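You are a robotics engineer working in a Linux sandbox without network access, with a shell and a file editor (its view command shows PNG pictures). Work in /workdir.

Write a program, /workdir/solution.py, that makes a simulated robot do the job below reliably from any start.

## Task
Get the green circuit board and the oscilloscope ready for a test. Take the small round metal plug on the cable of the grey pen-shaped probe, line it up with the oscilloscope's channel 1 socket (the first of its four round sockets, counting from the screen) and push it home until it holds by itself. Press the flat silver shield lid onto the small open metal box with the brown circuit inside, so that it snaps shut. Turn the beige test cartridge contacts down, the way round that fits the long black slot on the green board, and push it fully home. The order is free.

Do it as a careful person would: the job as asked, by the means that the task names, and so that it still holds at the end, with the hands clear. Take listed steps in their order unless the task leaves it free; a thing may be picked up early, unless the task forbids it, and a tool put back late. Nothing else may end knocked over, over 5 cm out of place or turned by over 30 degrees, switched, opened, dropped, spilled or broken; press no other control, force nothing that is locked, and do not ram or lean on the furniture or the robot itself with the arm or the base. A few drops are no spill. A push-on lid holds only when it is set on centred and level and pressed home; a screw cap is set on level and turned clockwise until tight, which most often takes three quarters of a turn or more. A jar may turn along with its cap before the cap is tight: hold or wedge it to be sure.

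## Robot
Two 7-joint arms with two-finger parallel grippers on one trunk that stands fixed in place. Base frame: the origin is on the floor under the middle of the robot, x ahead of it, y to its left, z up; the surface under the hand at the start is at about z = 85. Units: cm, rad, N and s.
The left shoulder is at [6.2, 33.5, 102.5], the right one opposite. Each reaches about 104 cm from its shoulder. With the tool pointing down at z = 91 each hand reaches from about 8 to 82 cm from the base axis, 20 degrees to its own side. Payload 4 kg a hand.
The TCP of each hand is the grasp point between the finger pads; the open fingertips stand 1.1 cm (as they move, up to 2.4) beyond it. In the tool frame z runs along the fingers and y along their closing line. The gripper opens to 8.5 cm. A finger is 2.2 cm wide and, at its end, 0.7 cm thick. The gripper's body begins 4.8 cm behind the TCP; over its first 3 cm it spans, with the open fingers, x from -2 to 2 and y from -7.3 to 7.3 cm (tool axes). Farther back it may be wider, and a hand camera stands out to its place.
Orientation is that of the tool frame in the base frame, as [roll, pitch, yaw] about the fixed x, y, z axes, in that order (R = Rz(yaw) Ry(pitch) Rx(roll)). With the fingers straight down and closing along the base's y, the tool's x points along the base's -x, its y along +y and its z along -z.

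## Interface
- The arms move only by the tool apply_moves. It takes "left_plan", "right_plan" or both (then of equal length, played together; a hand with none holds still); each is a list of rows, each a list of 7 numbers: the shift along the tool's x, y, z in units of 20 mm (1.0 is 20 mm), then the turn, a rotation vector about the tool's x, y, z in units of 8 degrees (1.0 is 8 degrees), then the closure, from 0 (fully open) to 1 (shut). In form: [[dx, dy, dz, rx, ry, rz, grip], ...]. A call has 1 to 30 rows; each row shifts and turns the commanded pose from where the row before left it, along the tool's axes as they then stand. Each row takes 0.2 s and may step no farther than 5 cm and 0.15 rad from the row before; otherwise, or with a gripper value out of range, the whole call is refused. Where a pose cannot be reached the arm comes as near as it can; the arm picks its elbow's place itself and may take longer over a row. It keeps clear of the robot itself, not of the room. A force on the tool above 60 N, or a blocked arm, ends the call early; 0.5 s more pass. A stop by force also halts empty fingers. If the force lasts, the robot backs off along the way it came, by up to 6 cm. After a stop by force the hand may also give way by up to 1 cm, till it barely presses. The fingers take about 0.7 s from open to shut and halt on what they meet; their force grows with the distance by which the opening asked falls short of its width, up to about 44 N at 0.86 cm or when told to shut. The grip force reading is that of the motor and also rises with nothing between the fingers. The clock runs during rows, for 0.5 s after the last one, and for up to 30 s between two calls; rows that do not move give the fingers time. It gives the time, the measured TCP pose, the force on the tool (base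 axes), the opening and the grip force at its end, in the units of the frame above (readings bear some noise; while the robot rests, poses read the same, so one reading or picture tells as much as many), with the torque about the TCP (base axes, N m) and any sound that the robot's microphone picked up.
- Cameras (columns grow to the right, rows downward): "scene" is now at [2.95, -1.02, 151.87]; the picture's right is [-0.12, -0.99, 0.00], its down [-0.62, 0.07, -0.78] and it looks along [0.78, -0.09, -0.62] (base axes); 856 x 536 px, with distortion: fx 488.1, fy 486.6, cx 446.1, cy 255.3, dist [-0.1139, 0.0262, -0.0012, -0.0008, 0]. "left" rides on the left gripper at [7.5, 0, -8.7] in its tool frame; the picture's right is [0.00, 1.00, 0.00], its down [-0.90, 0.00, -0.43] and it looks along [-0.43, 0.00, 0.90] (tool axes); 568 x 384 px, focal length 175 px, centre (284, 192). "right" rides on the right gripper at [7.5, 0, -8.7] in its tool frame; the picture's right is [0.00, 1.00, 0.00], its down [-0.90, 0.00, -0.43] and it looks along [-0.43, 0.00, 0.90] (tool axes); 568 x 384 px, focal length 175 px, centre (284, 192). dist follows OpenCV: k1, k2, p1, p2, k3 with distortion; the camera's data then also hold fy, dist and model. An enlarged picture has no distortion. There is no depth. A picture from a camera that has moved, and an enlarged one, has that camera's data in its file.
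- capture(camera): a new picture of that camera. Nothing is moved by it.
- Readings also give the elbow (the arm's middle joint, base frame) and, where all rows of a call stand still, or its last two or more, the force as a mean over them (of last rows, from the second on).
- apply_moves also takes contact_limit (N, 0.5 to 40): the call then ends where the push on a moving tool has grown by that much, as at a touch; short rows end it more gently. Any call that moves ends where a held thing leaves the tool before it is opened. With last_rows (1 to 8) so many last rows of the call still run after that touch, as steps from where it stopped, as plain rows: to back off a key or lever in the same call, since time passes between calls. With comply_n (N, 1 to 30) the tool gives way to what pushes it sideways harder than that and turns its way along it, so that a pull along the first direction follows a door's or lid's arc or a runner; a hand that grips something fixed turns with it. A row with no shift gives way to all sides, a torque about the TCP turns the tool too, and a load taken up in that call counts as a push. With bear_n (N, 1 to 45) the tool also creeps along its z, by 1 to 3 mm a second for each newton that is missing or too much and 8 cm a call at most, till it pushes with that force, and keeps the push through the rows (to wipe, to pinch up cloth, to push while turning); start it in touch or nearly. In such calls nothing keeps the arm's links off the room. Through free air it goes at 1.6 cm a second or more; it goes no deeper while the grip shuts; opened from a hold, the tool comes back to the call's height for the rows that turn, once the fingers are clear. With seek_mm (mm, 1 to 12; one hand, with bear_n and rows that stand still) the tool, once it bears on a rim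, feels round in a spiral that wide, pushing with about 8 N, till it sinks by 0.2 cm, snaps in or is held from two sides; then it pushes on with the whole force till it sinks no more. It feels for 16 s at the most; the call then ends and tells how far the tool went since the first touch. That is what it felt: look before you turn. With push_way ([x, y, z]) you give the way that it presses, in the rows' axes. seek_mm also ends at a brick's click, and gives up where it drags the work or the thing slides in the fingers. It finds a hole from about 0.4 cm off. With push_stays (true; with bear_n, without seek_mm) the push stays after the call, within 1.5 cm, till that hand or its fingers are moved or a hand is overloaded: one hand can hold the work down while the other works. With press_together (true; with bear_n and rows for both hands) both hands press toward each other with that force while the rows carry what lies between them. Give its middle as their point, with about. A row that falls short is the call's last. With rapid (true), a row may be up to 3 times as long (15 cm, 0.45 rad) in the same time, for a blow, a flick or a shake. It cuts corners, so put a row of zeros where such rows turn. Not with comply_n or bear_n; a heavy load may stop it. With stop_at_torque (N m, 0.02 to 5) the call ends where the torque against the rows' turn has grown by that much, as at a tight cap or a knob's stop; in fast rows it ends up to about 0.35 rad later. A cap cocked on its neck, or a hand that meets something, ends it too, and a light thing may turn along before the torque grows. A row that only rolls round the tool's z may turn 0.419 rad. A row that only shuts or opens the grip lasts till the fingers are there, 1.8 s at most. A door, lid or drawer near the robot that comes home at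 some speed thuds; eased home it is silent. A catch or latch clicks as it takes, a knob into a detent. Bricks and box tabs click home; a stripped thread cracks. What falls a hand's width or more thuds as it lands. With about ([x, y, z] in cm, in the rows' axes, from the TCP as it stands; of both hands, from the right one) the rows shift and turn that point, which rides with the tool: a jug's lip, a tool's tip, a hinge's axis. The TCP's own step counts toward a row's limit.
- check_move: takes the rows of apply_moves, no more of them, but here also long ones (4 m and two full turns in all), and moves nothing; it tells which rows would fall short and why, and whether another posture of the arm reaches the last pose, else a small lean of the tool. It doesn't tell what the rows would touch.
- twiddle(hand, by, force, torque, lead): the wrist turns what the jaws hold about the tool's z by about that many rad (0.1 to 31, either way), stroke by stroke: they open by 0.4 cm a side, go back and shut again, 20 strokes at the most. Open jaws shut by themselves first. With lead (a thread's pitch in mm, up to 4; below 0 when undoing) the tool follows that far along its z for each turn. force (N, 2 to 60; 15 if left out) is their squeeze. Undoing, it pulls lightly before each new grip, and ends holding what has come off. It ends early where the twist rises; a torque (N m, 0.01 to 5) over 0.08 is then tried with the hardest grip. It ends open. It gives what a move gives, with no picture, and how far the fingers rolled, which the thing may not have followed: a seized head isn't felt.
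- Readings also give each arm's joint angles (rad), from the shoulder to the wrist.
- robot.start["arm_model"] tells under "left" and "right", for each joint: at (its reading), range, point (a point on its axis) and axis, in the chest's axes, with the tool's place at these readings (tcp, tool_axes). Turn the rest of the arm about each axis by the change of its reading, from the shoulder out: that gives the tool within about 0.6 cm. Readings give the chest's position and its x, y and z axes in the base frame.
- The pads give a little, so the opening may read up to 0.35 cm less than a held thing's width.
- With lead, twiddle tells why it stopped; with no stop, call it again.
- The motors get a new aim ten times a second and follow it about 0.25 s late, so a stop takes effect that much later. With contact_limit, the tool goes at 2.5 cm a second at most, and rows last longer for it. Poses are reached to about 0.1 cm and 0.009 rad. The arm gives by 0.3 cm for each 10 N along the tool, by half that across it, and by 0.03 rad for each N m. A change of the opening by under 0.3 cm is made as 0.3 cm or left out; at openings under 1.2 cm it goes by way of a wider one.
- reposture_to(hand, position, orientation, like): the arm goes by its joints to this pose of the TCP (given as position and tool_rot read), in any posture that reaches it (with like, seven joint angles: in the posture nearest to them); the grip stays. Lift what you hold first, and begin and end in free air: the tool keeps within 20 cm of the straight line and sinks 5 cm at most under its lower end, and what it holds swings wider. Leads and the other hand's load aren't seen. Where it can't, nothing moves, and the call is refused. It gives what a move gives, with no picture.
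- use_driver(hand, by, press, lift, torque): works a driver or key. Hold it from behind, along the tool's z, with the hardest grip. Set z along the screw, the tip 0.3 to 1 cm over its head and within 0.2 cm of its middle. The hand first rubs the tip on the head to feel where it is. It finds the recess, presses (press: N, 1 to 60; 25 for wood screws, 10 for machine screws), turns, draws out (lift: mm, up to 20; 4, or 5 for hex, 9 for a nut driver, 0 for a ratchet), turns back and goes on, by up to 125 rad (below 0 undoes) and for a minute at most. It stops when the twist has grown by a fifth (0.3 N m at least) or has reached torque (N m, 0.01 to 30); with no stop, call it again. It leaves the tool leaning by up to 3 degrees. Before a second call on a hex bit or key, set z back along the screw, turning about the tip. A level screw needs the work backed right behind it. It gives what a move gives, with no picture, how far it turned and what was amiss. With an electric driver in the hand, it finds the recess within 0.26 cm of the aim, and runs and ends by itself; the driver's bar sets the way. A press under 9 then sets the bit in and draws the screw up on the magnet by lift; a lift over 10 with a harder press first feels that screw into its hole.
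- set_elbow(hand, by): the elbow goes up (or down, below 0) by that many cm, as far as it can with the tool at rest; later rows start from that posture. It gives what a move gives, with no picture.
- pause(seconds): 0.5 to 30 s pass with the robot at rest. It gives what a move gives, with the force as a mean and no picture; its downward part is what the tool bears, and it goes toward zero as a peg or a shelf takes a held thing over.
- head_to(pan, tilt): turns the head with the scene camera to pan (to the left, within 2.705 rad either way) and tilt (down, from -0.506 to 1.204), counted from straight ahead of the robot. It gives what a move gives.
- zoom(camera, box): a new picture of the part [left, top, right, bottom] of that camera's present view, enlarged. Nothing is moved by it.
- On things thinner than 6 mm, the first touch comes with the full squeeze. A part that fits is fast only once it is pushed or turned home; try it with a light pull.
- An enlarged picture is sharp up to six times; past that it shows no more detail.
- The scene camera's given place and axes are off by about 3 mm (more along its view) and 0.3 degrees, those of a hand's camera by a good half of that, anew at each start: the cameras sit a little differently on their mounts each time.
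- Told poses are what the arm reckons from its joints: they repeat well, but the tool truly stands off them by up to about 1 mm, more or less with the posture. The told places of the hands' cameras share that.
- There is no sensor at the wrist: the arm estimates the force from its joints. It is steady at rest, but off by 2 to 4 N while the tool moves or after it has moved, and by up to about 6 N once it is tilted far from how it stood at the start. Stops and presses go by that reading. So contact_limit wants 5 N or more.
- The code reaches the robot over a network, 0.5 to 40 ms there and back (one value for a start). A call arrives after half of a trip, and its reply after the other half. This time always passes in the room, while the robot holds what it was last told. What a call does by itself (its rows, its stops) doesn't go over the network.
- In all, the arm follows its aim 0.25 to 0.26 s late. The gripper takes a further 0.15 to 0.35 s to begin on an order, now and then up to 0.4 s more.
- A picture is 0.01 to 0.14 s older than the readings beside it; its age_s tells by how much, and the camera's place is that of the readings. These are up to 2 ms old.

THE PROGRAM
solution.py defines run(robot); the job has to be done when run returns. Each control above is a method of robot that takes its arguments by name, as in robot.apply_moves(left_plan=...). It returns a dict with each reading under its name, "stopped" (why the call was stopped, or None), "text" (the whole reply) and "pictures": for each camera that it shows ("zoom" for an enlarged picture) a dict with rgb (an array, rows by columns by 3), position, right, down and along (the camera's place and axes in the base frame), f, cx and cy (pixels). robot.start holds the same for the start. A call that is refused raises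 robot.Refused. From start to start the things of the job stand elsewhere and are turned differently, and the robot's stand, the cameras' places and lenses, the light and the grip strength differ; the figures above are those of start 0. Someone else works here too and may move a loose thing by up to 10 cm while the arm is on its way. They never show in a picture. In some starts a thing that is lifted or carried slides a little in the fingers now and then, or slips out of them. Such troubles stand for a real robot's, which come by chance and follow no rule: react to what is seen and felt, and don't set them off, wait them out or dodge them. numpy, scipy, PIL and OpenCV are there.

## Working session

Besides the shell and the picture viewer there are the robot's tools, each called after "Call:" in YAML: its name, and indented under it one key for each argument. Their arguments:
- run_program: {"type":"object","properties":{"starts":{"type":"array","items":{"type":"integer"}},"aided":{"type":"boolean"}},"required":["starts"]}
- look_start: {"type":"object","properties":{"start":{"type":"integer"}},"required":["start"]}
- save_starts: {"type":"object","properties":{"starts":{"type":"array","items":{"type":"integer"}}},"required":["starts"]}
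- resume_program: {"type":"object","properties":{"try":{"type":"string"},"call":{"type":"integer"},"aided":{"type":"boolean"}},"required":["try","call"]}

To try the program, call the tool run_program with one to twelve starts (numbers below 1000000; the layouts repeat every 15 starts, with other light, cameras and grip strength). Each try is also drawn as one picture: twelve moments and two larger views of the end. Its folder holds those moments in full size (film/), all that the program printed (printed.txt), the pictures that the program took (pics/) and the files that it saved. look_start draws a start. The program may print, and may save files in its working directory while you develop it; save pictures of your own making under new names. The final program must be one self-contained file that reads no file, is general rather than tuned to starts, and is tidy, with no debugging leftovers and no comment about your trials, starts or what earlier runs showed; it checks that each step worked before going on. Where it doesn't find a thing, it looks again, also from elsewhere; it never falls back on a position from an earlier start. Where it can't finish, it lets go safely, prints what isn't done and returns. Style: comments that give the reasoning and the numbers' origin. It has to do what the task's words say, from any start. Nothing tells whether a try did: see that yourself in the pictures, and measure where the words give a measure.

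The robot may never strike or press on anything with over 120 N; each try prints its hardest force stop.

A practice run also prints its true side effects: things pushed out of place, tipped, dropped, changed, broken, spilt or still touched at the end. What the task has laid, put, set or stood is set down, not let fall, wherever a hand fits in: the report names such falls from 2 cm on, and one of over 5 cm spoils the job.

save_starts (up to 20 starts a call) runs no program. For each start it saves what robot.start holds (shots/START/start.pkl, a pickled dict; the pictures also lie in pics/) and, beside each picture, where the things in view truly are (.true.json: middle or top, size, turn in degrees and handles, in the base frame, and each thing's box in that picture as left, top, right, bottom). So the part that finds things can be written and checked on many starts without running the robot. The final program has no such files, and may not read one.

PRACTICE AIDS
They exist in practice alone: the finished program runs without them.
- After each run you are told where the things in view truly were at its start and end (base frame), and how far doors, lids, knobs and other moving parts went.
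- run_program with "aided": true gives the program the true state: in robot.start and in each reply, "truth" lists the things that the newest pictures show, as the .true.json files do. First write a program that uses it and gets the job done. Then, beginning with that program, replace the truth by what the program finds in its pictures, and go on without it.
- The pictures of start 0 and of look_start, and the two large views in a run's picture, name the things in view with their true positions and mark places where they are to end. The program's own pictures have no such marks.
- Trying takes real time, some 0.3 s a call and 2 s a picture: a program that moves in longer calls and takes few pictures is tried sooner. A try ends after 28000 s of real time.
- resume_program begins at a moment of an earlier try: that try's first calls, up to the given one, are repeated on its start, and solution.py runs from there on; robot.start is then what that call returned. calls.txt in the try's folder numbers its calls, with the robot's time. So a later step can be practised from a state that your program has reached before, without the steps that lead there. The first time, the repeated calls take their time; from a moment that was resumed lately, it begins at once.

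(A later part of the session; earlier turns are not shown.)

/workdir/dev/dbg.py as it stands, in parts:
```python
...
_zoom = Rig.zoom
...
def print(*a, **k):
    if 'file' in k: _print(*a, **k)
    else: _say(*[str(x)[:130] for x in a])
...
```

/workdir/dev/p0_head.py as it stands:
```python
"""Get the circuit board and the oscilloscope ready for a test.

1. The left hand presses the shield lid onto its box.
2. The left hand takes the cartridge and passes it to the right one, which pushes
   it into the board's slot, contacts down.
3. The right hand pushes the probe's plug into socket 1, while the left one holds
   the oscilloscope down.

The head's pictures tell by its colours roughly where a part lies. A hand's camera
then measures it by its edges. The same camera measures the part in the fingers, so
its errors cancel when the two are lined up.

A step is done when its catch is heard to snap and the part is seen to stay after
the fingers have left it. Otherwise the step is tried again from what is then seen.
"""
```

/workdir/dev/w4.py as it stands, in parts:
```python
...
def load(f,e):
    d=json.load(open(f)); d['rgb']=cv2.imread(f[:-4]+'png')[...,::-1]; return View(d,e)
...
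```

```bash
cd /workdir && cat > /tmp/pl.py <<'E'
import glob, json, cv2, numpy as np, sys
rows=[]
for s in (170,172):
    fs=sorted(glob.glob(f'runs/052_start{s}/pics/*_zoom.json'))[-10:]
    ims=[]
    for f in fs:
        j=json.load(open(f)); im=cv2.resize(cv2.imread(f.replace('.json','.png')),(320,216),interpolation=cv2.INTER_AREA)
        cv2.putText(im,f"{s} {f.split('/')[-1][:3]}",(4,18),0,0.6,(0,255,255),2); ims.append(im)
        print(s,f.split('/')[-1][:3],np.round(j['position'],2),np.round(j['along'],3))
    rows+= [np.hstack(ims[:5]),np.hstack(ims[5:])]
cv2.imwrite('view/plugretry.png',np.vstack(rows))
E
python3 /tmp/pl.py; sed -n 118,186p runs/052_start172/calls.txt | awk '{printf "%s:%s:%s ", $1,$2,substr($4,1,1)}'; echo; cat dev/mk.sh; ls dev
```

```text
170 149 [ 78.17   1.57 106.01] [ 0.476  0.002 -0.88 ]
170 159 [ 80.11   0.93 102.95] [ 0.477  0.001 -0.879]
170 161 [ 81.28   0.96 101.08] [ 0.477  0.002 -0.879]
170 167 [ 83.19   1.04 100.54] [ 0.462 -0.004 -0.887]
170 178 [ 78.71   1.08 106.3 ] [ 0.433 -0.004 -0.901]
170 179 [ 78.74   1.02 106.21] [ 0.433 -0.004 -0.901]
170 187 [ 80.76   0.98 103.15] [ 0.434 -0.003 -0.901]
170 189 [ 82.11   0.81 101.07] [ 0.428  0.005 -0.904]
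170 197 [ 84.57   1.1  101.59] [ 0.396 -0.009 -0.918]
170 205 [ 82.89   0.97 103.51] [ 0.4    0.    -0.916]
172 150 [ 77.49   5.92 106.09] [ 0.477  0.001 -0.879]
172 160 [ 80.02   6.06 103.12] [ 0.476 -0.002 -0.879]
172 162 [ 81.24   5.92 101.07] [ 0.477 -0.002 -0.879]
172 168 [ 83.24   6.16 100.45] [ 0.463 -0.011 -0.886]
172 181 [ 81.35   5.88 107.52] [ 0.247  0.001 -0.969]
172 182 [ 81.33   5.9  107.49] [ 0.247  0.001 -0.969]
172 190 [ 83.33   5.91 104.47] [ 0.248  0.001 -0.969]
172 192 [ 84.48   5.91 102.42] [ 0.248  0.001 -0.969]
172 200 [ 86.52   6.02 102.32] [ 0.27  -0.006 -0.963]
172 208 [ 85.13   6.01 104.43] [ 0.28  -0.002 -0.96 ]
118:164.3:z 119:166.2:a 120:171.2:a 121:173.3:a 122:174.9:a 123:176.1:a 124:176.1:z 125:176.6:z 126:178.2:a 127:181.2:r 128:184.6:a 129:186.3:a 130:189.0:a 131:190.3:a 132:192.4:a 133:192.4:z 134:193.6:a 135:193.6:z 136:195.6:a 137:196.7:a 138:197.8:a 139:199.2:a 140:200.1:a 141:200.1:z 142:205.8:a 143:206.9:a 144:208.0:a 145:209.1:a 146:210.2:a 147:211.7:a 148:213.3:a 149:214.8:a 150:216.7:a 151:218.0:a 152:218.0:z 153:218.5:z 154:219.3:a 155:220.8:a 156:222.6:a 157:225.0:a 158:226.3:a 159:228.4:a 160:228.4:z 161:229.6:a 162:229.6:z 163:231.2:a 164:232.3:a 165:233.4:a 166:234.7:a 167:236.0:a 168:237.1:a 169:238.1:a 170:238.1:z 171:239.2:a 172:240.5:a 173:241.8:a 174:242.9:a 175:244.1:a 176:245.4:a 177:245.4:z 178:247.0:a 179:248.5:a 180:250.0:a 181:250.9:a 182:252.3:a 183:254.4:a 184:255.7:a 
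#!/bin/sh
cd /workdir
if [ "$1" = final ]; then cat dev/p0_head.py dev/p1_core.py dev/p2_vision.py dev/p3_job.py > solution.py
else cat dev/p1_core.py dev/p2_vision.py dev/p3_job.py dev/dbg.py $@ > solution.py; fi
python3 -c "import ast;ast.parse(open('solution.py').read())" && wc -l solution.py
base.py
c1.py
cal.py
cal0.pkl
dbg.py
e1.py
e10.py
e11.py
e12.py
e13.py
e2.py
e3.py
e4.py
e5.py
e6.py
e7.py
e8.py
e9.py
ends.py
f1.py
f10.py
f11.py
f2.py
f3.py
f4.py
f5.py
f6.py
f7.py
f8.py
f9.py
final_v10.py
final_v11.py
final_v12.py
final_v9.py
g1.py
g2.py
g3.py
g4.py
g5.py
g6.py
gains.pkl
h1.py
h10.py
h2.py
h3.py
h4.py
h5.py
h6.py
h7.py
h8.py
h9.py
inj.py
inj10.py
inj2.py
inj3.py
inj4.py
inj5.py
inj6.py
inj7.py
inj8.py
inj9.py
k1.py
lab.py
lab8.py
m0.py
m1.py
m2.py
m3.py
m4.py
m5.py
mk.sh
mont.py
n1.py
n2.py
n3.py
n4.py
n5.py
n6.py
n7.py
p0_head.py
p1_core.py
p1_core_v10.py
p1_core_v10b.py
p1_core_v11.py
p1_core_v4.py
p1_core_v6.py
p1_core_v7.py
p1_core_v8.py
p1_core_v9.py
p2_before.py
p2_vision.py
p2_vision_v10.py
p2_vision_v10b.py
p2_vision_v11.py
p2_vision_v4.py
p2_vision_v6.py
p2_vision_v7.py
p2_vision_v8.py
p2_vision_v9.py
p3_job.py
p3_job_v1.py
p3_job_v10.py
p3_job_v10b.py
p3_job_v11.py
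p3_job_v2.py
p3_job_v3.py
p3_job_v4.py
p3_job_v5.py
p3_job_v6.py
p3_job_v7.py
p3_job_v8.py
p3_job_v9.py
q1.py
q10.py
q11.py
q12.py
q13.py
q2.py
q3.py
q4.py
q5.py
q6.py
q7.py
q8.py
q9.py
sol_022.py
sub.py
sv.py
t.py
t_post.py
tiles.pkl
views0.pkl
views1.pkl
vm.py
w1.py
w2.py
w3.py
w4.py
w5.py
w6.py
x1.py
```

View /workdir/view/plugretry.png

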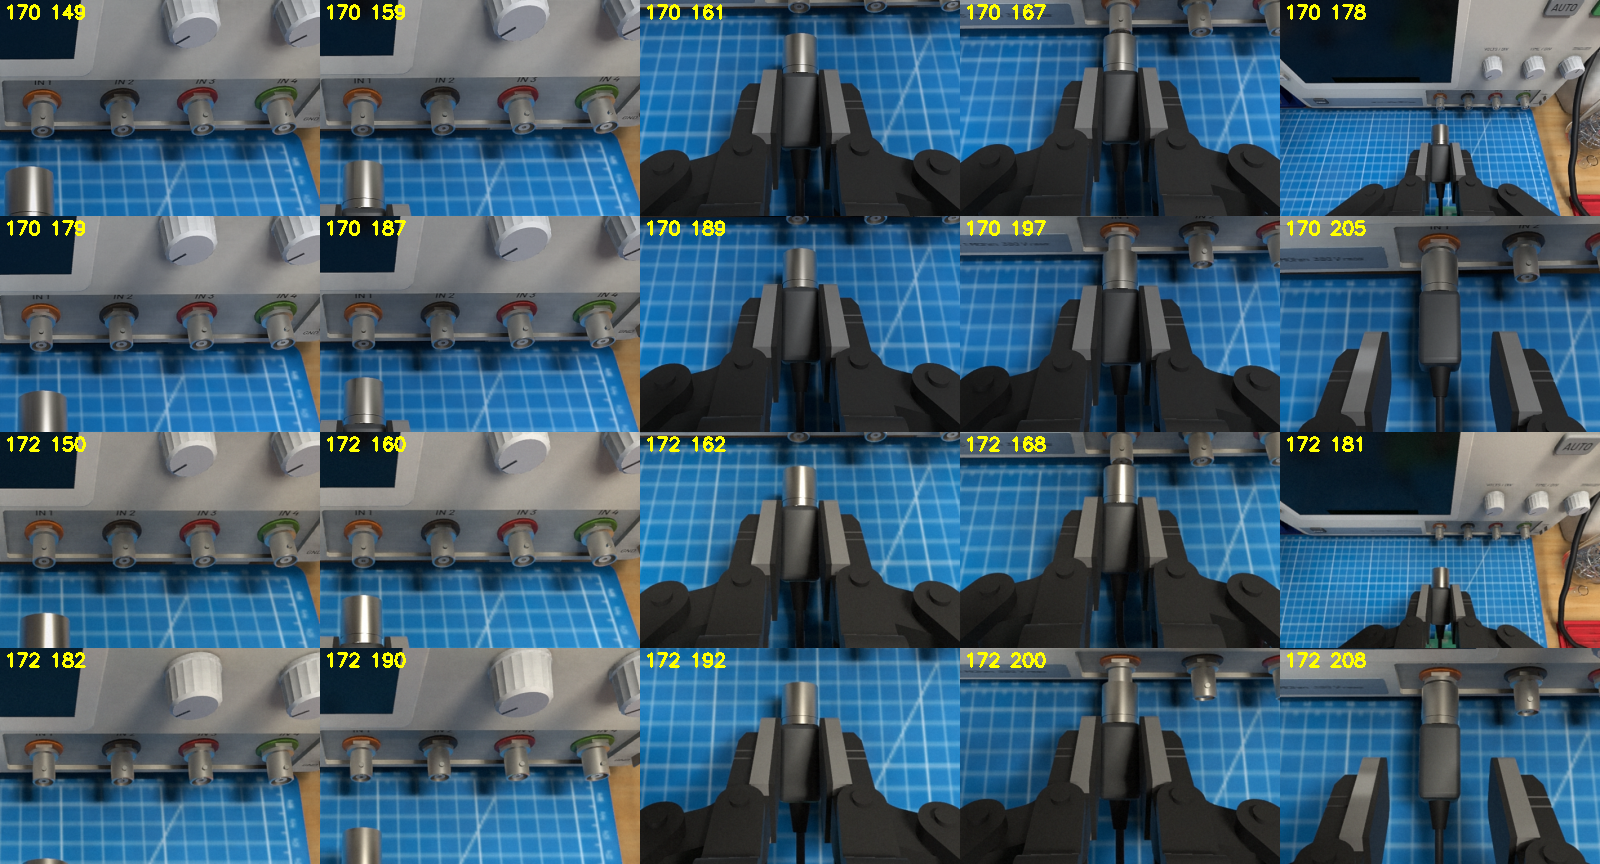

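```bash
cd /workdir && cat dev/dbg.py | head -80; ls -d runs/050_start*; tail -32 runs/050_start$(ls -d runs/050_start* | head -1 | sed 's/.*start//')/log.txt | cut -c1-200
```

```text
# ------------------------------------------------------------ development only
import pickle as _pk, traceback as _tb
np.set_printoptions(precision=2, suppress=True, linewidth=200)
_S = dict(n=0, rig=None, calls=0, fits=[], log=open('log.txt', 'w'))
def _six(p): return np.r_[place(p), turn_between(np.eye(4), p)]
def _p(*a, loud=False):
    t = '%5.1f' % (_S['rig'].readings['time'] if _S['rig'] else 0)
    print(t, *a, file=_S['log'], flush=True)
    if loud: _print(t, *a)
_print = print
def _say(*a): _p('#%d' % _S['calls'], *a, loud=True)
_call = Rig.call
def call(self, control, **a):
    _S['rig'] = self; _S['calls'] += 1
    r = _call(self, control, **a)
    for h in ('left', 'right'):
        q = np.degrees(r[h + '_joint angles'])
        if abs(q[2]) > abs(_S.setdefault(h, (0, np.zeros(7)))[1][2]): _S[h] = (_S['calls'], q)
    extra = [l[:150] for l in r['text'].split('\n') if any(k in l for k in ('heard', 'reach', 'short', 'seek', 'sank', 'felt', 'slid')) and not l.startswith('stopped')]
    if r['stopped'] or extra: _p('  call', _S['calls'], 'STOP' if r['stopped'] else '', (r['stopped'] or '')[:90], extra)
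    return r
Rig.call = call
_zoom = Rig.zoom
def zoom(self, *a):
    _S['calls'] += 1
    return _zoom(self, *a)
Rig.zoom = zoom
_look = Hand.look
def look(self, points, margin):
    v = _look(self, points, margin); _S['n'] += 1; v.n = _S['n']; v.tcp = self.pose; v.hand = self.name; _S['fits'] = []; _S['view'] = v
    return v
Hand.look = look
def _keep(tag, **more):
    v = _S['view']
    _pk.dump(dict(rgb=v.rgb.astype(np.uint8), f=v.f, cx=v.centre[0], cy=v.centre[1], pose=v.pose, tcp=v.tcp, hand=v.hand, fits=_S['fits'], **more), open(f'v_{v.n:02d}_{tag}.pkl', 'wb'))
_fit = fit
def fit(view, outline, guess, slack, reach=0.3, frame=None):
    p, q = _fit(view, outline, guess, slack, reach, frame); _S['fits'].append((guess, p, q)); return p, q
_search = search
def search(*a):
    r = _search(*a); _S['scores'].append(r[1]); return r
_locate = locate
def locate(views, part, centre, reach, fallen, passed=()):
    _S['scores'] = []
    p = _locate(views, part, centre, reach, fallen, passed)
    _p('locate', part.name, 'head' if len(views) != 1 else f'v{views[0].n}', None if p is None else np.r_[place(p), heading(p[:, 0]), p[2, 2]], np.array(_S['scores'][1::2]))
    if len(views) == 1: _keep('wide_' + part.name, centre=centre)
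    return p
def _wrap(cls, name):
    old = getattr(cls, name)
    if isinstance(cls.__dict__[name], staticmethod): old = (lambda g: lambda self, *a, **k: g(*a, **k))(old)
    def deco(f):
        setattr(cls, name, lambda self, *a, **k: f(old, self, *a, **k))
    return deco
@_wrap(Job, 'measure')
def _(old, self, hand, part, guess, *a):
    p = old(self, hand, part, guess, *a); _keep('at_' + part.name, result=p)
    _p('measure', part.name, f"v{_S['n']}", None if p is None else np.r_[place(p), heading(p[:, 0]), tilt(p)], 'match', np.array(sorted(f[2] for f in _S['fits'])[::-1])[:4])
    return p
@_wrap(Job, 'check_grip')
def _(old, self, hand):
    was = hand.grip
    try: old(self, hand)
    finally:
        _keep('held_' + hand.load.name + '_' + hand.name, old=was, grip=hand.grip)
        d = hand.grip @ inv(was); m = place(hand.grip) - place(was)
        _p('SLID' if norm(m) > .22 else 'grip', hand.name, hand.load.name, f"v{_S['n']}", m, turn_between(np.eye(4), d), 'match %.2f' % max(f[2] for f in _S['fits']), len(_S['fits']), 'open', hand.reading('opening'))
def _off(push):
    hand = push.hand; tip = {CARTRIDGE: CARD_TIP, PLUG: PLUG_TIP}.get(hand.load, np.eye(4))
    return _six(inv(push.target @ tip) @ hand.pose @ hand.grip @ tip)
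@_wrap(Push, '__init__')
def _(old, self, hand, *a, **k):
    old(self, hand, *a, **k); _S["push"] = self
    _p('lined up', hand.load.name, 'call', _S['calls'], _off(self), 'twist %.0f strain %.2f lean %.0f q7 %.0f' % (hand.swing_and_yaw(hand.pose)[2], hand.strain(hand.pose), norm(hand.swing_and_yaw(hand.pose)[0]), np.degrees(hand.reading('joint angles')[6])))
@_wrap(Hand, 'push_to')
def _(old, self, goal, step=.2, **o):
    r = old(self, goal, step, **o); push = _S.get('push')
    if push and push.hand is self and self.load: _p('   push d %.2f' % push.depth, _off(push), 'F', self.force - push.unloaded, 'left F', self.rig.left.force if self.load is PLUG else '')
    return r
runs/050_start2002
runs/050_start2017
runs/050_start2019
runs/050_start2020
runs/050_start2027
runs/050_start2029
runs/050_start2033
runs/050_start2037
runs/050_start2038
runs/050_start2040
runs/050_start2042
runs/050_start2044
272.3 locate plug head [37.18 -4.76 85.73 92.    1.  ] [0.93 0.93 0.92 0.94 0.93 0.92]
290.7 unfold right [-109.   43. -128.   94. -138. -104.  140.] [-1. 20.  0. 71.  0. 88.  1.] 18.4 s
295.4 locate plug v36 [36.98 -5.06 85.73 90.    1.  ] [0.98 0.96 0.92 0.98 0.96 0.92]
295.4 measure plug v37 [36.98 -5.07 85.94 89.45  0.  ] match [0.88 0.73 0.7  0.7 ]
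300.4 locate plug v38 [36.88 -4.87 85.73 90.    1.  ] [0.97 0.92 0.87 0.97 0.92 0.87]
300.4 measure plug v39 [36.85 -4.91 85.53 89.66  0.  ] match [0.94 0.94 0.91 0.91]
305.0 measure plug v40 [36.89 -5.01 85.68 89.59  0.  ] match [0.94 0.94 0.94 0.94]
310.6   call 201 STOP stopped in row 6 (right hand): the force on the tool changed by as much as was asked; the  []
312.9 seize plug call 203 opening 1.54 grip 34.0 F [ 2.  -1.  -0.5] tcp z 87.41 in tool [-0.69 -0.09  2.  ]
314.0 grip right plug v41 [ 0.03 -0.   -0.01] [-0.21 -1.02  0.15] match 0.97 4 open 1.54
323.9 locate socket v42 [90.    5.9  88.25  0.    1.  ] [0.76]
323.9 measure socket v43 [89.91  5.89 88.3  -0.17  0.  ] match [0.98]
327.6 unfold left [-33.  -8.  13.  95.  -1.  83.  16.] [-1. 20.  0. 72.  0. 88.  1.] 2.3 s
335.0   call 217 STOP stopped in row 9 (left hand): the force on the tool changed by as much as was asked; the c []
338.4 measure socket v44 [89.9   5.87 88.32 -0.12  0.  ] match [0.99]
339.6 grip right plug v45 [-0.03  0.    0.06] [ 0.19  0.6  -0.14] match 0.94 4 open 1.47
343.3 lined up plug call 225 [-0.29 -0.07 -0.07  0.15  0.13 -0.2 ] twist -27 strain 0.75 lean 54 q7 101
344.6    push d -0.04 [-0.04 -0.1  -0.07 -0.29  0.48 -0.12] F [-4.  -1.6  0.2] left F [ 0.3  2.1 28. ]
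345.7    push d -0.05 [-0.05 -0.1  -0.07 -0.42  0.76 -0.42] F [-13.7  -5.    1.6] left F [ 1.   2.1 27.6]
345.7 grip right plug v46 [ 0.01 -0.   -0.02] [ 0.07 -0.18 -0.05] match 0.97 4 open 1.47
345.7 SEEK plug
347.0    push d -0.06 [-0.06  0.01  0.04 -0.25  0.43 -0.05] F [-0.1 -0.5 -0.8] left F [ 0.1  2.1 28. ]
364.1    sought d 0.61 [ 0.61  0.01  0.03 -1.07  0.81  0.32]
365.1    push d 0.61 [ 0.61  0.    0.03 -1.14  0.81  0.23] F [-11.1  -0.1   1.1] left F [ 0.6  2.1 27.9]
366.4    push d 0.79 [ 0.79  0.    0.02 -0.97  0.81  0.58] F [-14.5  -0.7   0.7] left F [ 1.6  1.8 27.7]
367.7   call 233   ['heard: snap']
367.7    push d 1.22 [ 1.22 -0.04  0.01 -1.    0.81  0.53] F [-14.9  -1.7   0.3] left F [ 3.3  0.7 26.8]
368.8    push d 1.23 [ 1.23 -0.04  0.03 -0.82  0.3   0.76] F [-1.1  2.6 -2.1] left F [ 2.1  0.9 27.4]
371.2 DONE plug call 237 by sight moved [-0.    0.01 -0.02 -0.53 -2.78 -0.1 ] match 0.97 at [88.15  5.8  88.34]
381.7 #244 All three steps are done.
381.7 most turned shoulder left 1 [ 82.  -5.  68.  75.   5. 107. 167.]
381.7 most turned shoulder right 173 [ -32.   79. -135.  113. -119.  -88.  175.]
```

```bash
cd /workdir && cat > /tmp/pz.py <<'E'
import glob, json, numpy as np
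for d in sorted(glob.glob('runs/047_start*')+glob.glob('runs/051_start*')+glob.glob('runs/052_start*')):
    fs=sorted(glob.glob(d+'/pics/*_zoom.json')); J=[json.load(open(f)) for f in fs]
    # pictures of the plug step at the socket
    idx=[i for i,j in enumerate(J) if j['position'][2]<140 and j['position'][1]<-42 and j['position'][0]>50]
    seq=J[idx[-1]+1:]
    L=[l.split() for l in open(d+'/calls.txt') if l[0].isdigit()]
    # time between the post-push zoom and next call tells a seek
    rp=max(i for i,l in enumerate(L) if l[3]=='reposture_to') if any(l[3]=='reposture_to' for l in L) else 0
    gaps=[float(L[i+1][1])-float(L[i][1]) for i in range(len(L)-26,len(L)-1) if L[i][3]=='zoom' and L[i+1][3]=='apply_moves']
    print(d[5:], ' '.join(f"{j['position'][2]:.2f}/{np.degrees(np.arcsin(j['along'][0])):.1f}" for j in seq[-4:] if len(seq)<=6) or f'retry({len(seq)})', 'maxgap %.1f'%max(gaps))
E
python3 /tmp/pz.py
```

```text
047_start141 103.42/21.5 101.50/21.6 101.65/20.6 103.26/21.3 maxgap 1.6
047_start142 103.21/26.1 101.13/26.0 101.65/22.4 103.55/21.0 maxgap 1.5
047_start143 103.71/15.4 101.81/15.4 101.92/12.6 104.27/13.1 maxgap 1.9
047_start144 103.25/26.1 101.32/26.1 101.46/23.3 103.97/21.5 maxgap 1.6
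047_start145 102.96/29.5 101.01/29.3 101.53/26.3 103.30/26.7 maxgap 1.6
047_start146 102.79/31.7 100.89/31.6 101.16/29.8 102.90/30.2 maxgap 1.6
047_start147 103.36/24.1 101.32/24.1 101.52/22.8 103.19/22.7 maxgap 1.6
047_start148 103.32/24.5 101.27/24.5 101.61/21.7 103.39/21.6 maxgap 1.6
047_start149 103.43/24.4 101.40/24.5 101.50/23.7 103.36/24.0 maxgap 2.0
047_start150 103.35/20.6 101.41/20.4 101.60/19.2 103.74/19.5 maxgap 1.6
047_start151 103.42/23.6 101.29/23.7 101.55/22.4 103.37/22.6 maxgap 1.6
047_start152 retry(33) maxgap 1.6
051_start153 103.06/28.4 101.03/28.4 101.28/27.1 103.06/27.4 maxgap 1.6
051_start154 103.16/29.0 101.07/28.8 101.31/27.5 102.93/27.9 maxgap 1.6
051_start155 103.24/28.5 101.13/28.6 101.43/27.1 103.23/27.6 maxgap 1.6
051_start156 103.15/28.5 101.15/28.5 101.41/26.1 103.17/26.1 maxgap 1.9
051_start157 102.87/28.8 101.07/28.4 101.19/27.1 103.00/27.4 maxgap 1.6
051_start158 103.05/28.5 101.03/28.5 101.24/27.4 103.03/27.7 maxgap 1.6
051_start159 103.13/28.5 101.16/28.5 101.34/26.9 103.12/27.3 maxgap 1.7
051_start160 102.86/30.9 100.86/30.9 101.06/29.8 102.74/29.8 maxgap 2.0
051_start161 102.96/31.9 100.74/31.9 101.38/29.6 103.04/30.0 maxgap 2.0
051_start162 103.15/28.5 101.13/28.6 101.33/27.3 103.04/27.7 maxgap 2.0
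051_start163 103.09/28.8 100.97/28.8 101.82/22.0 104.25/21.7 maxgap 5.3
051_start164 103.12/28.6 101.13/28.5 101.34/26.8 103.06/27.1 maxgap 1.9
052_start165 103.07/28.0 101.03/28.0 101.22/26.9 103.04/27.2 maxgap 1.6
052_start166 103.07/28.3 101.15/28.5 101.52/24.9 103.33/25.4 maxgap 1.6
052_start167 103.08/28.9 101.01/29.0 101.46/25.5 103.30/26.0 maxgap 1.6
052_start168 103.30/28.3 101.17/28.3 101.41/26.8 103.14/27.1 maxgap 1.9
052_start169 103.07/28.8 100.96/28.8 101.17/27.9 102.81/28.2 maxgap 1.6
052_start170 retry(11) maxgap 1.6
052_start171 102.89/28.5 101.07/28.5 102.04/18.3 104.19/18.8 maxgap 5.7
052_start172 retry(11) maxgap 1.6
052_start173 103.11/29.0 101.08/28.9 101.28/27.3 103.04/27.7 maxgap 1.9
052_start174 103.09/28.5 101.16/28.4 101.35/26.9 103.56/26.6 maxgap 1.6
052_start175 102.73/33.1 100.68/33.1 100.92/31.6 102.54/31.9 maxgap 1.9
052_start176 102.52/34.9 100.57/34.5 100.99/33.0 102.20/33.7 maxgap 1.6
```

```bash
cd /workdir && cmp solution.py runs/052_start176/solution.py && cmp solution.py runs/051_start153/solution.py && echo "same file as tried" && grep -nE "open\(|pickle|truth|\.json|imwrite|np\.load" solution.py; echo "file access lines: none above"; grep -c "left the tool" runs/05[12]_start*/printed.txt | grep -v ":0"; grep -c "missed" runs/05[12]_start*/printed.txt | grep -v ":0"
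```

```text
same file as tried
file access lines: none above
runs/051_start154/printed.txt:2
runs/051_start156/printed.txt:1
runs/051_start161/printed.txt:2
runs/052_start171/printed.txt:1
runs/051_start154/printed.txt:1
runs/051_start156/printed.txt:1
runs/051_start161/printed.txt:1
```

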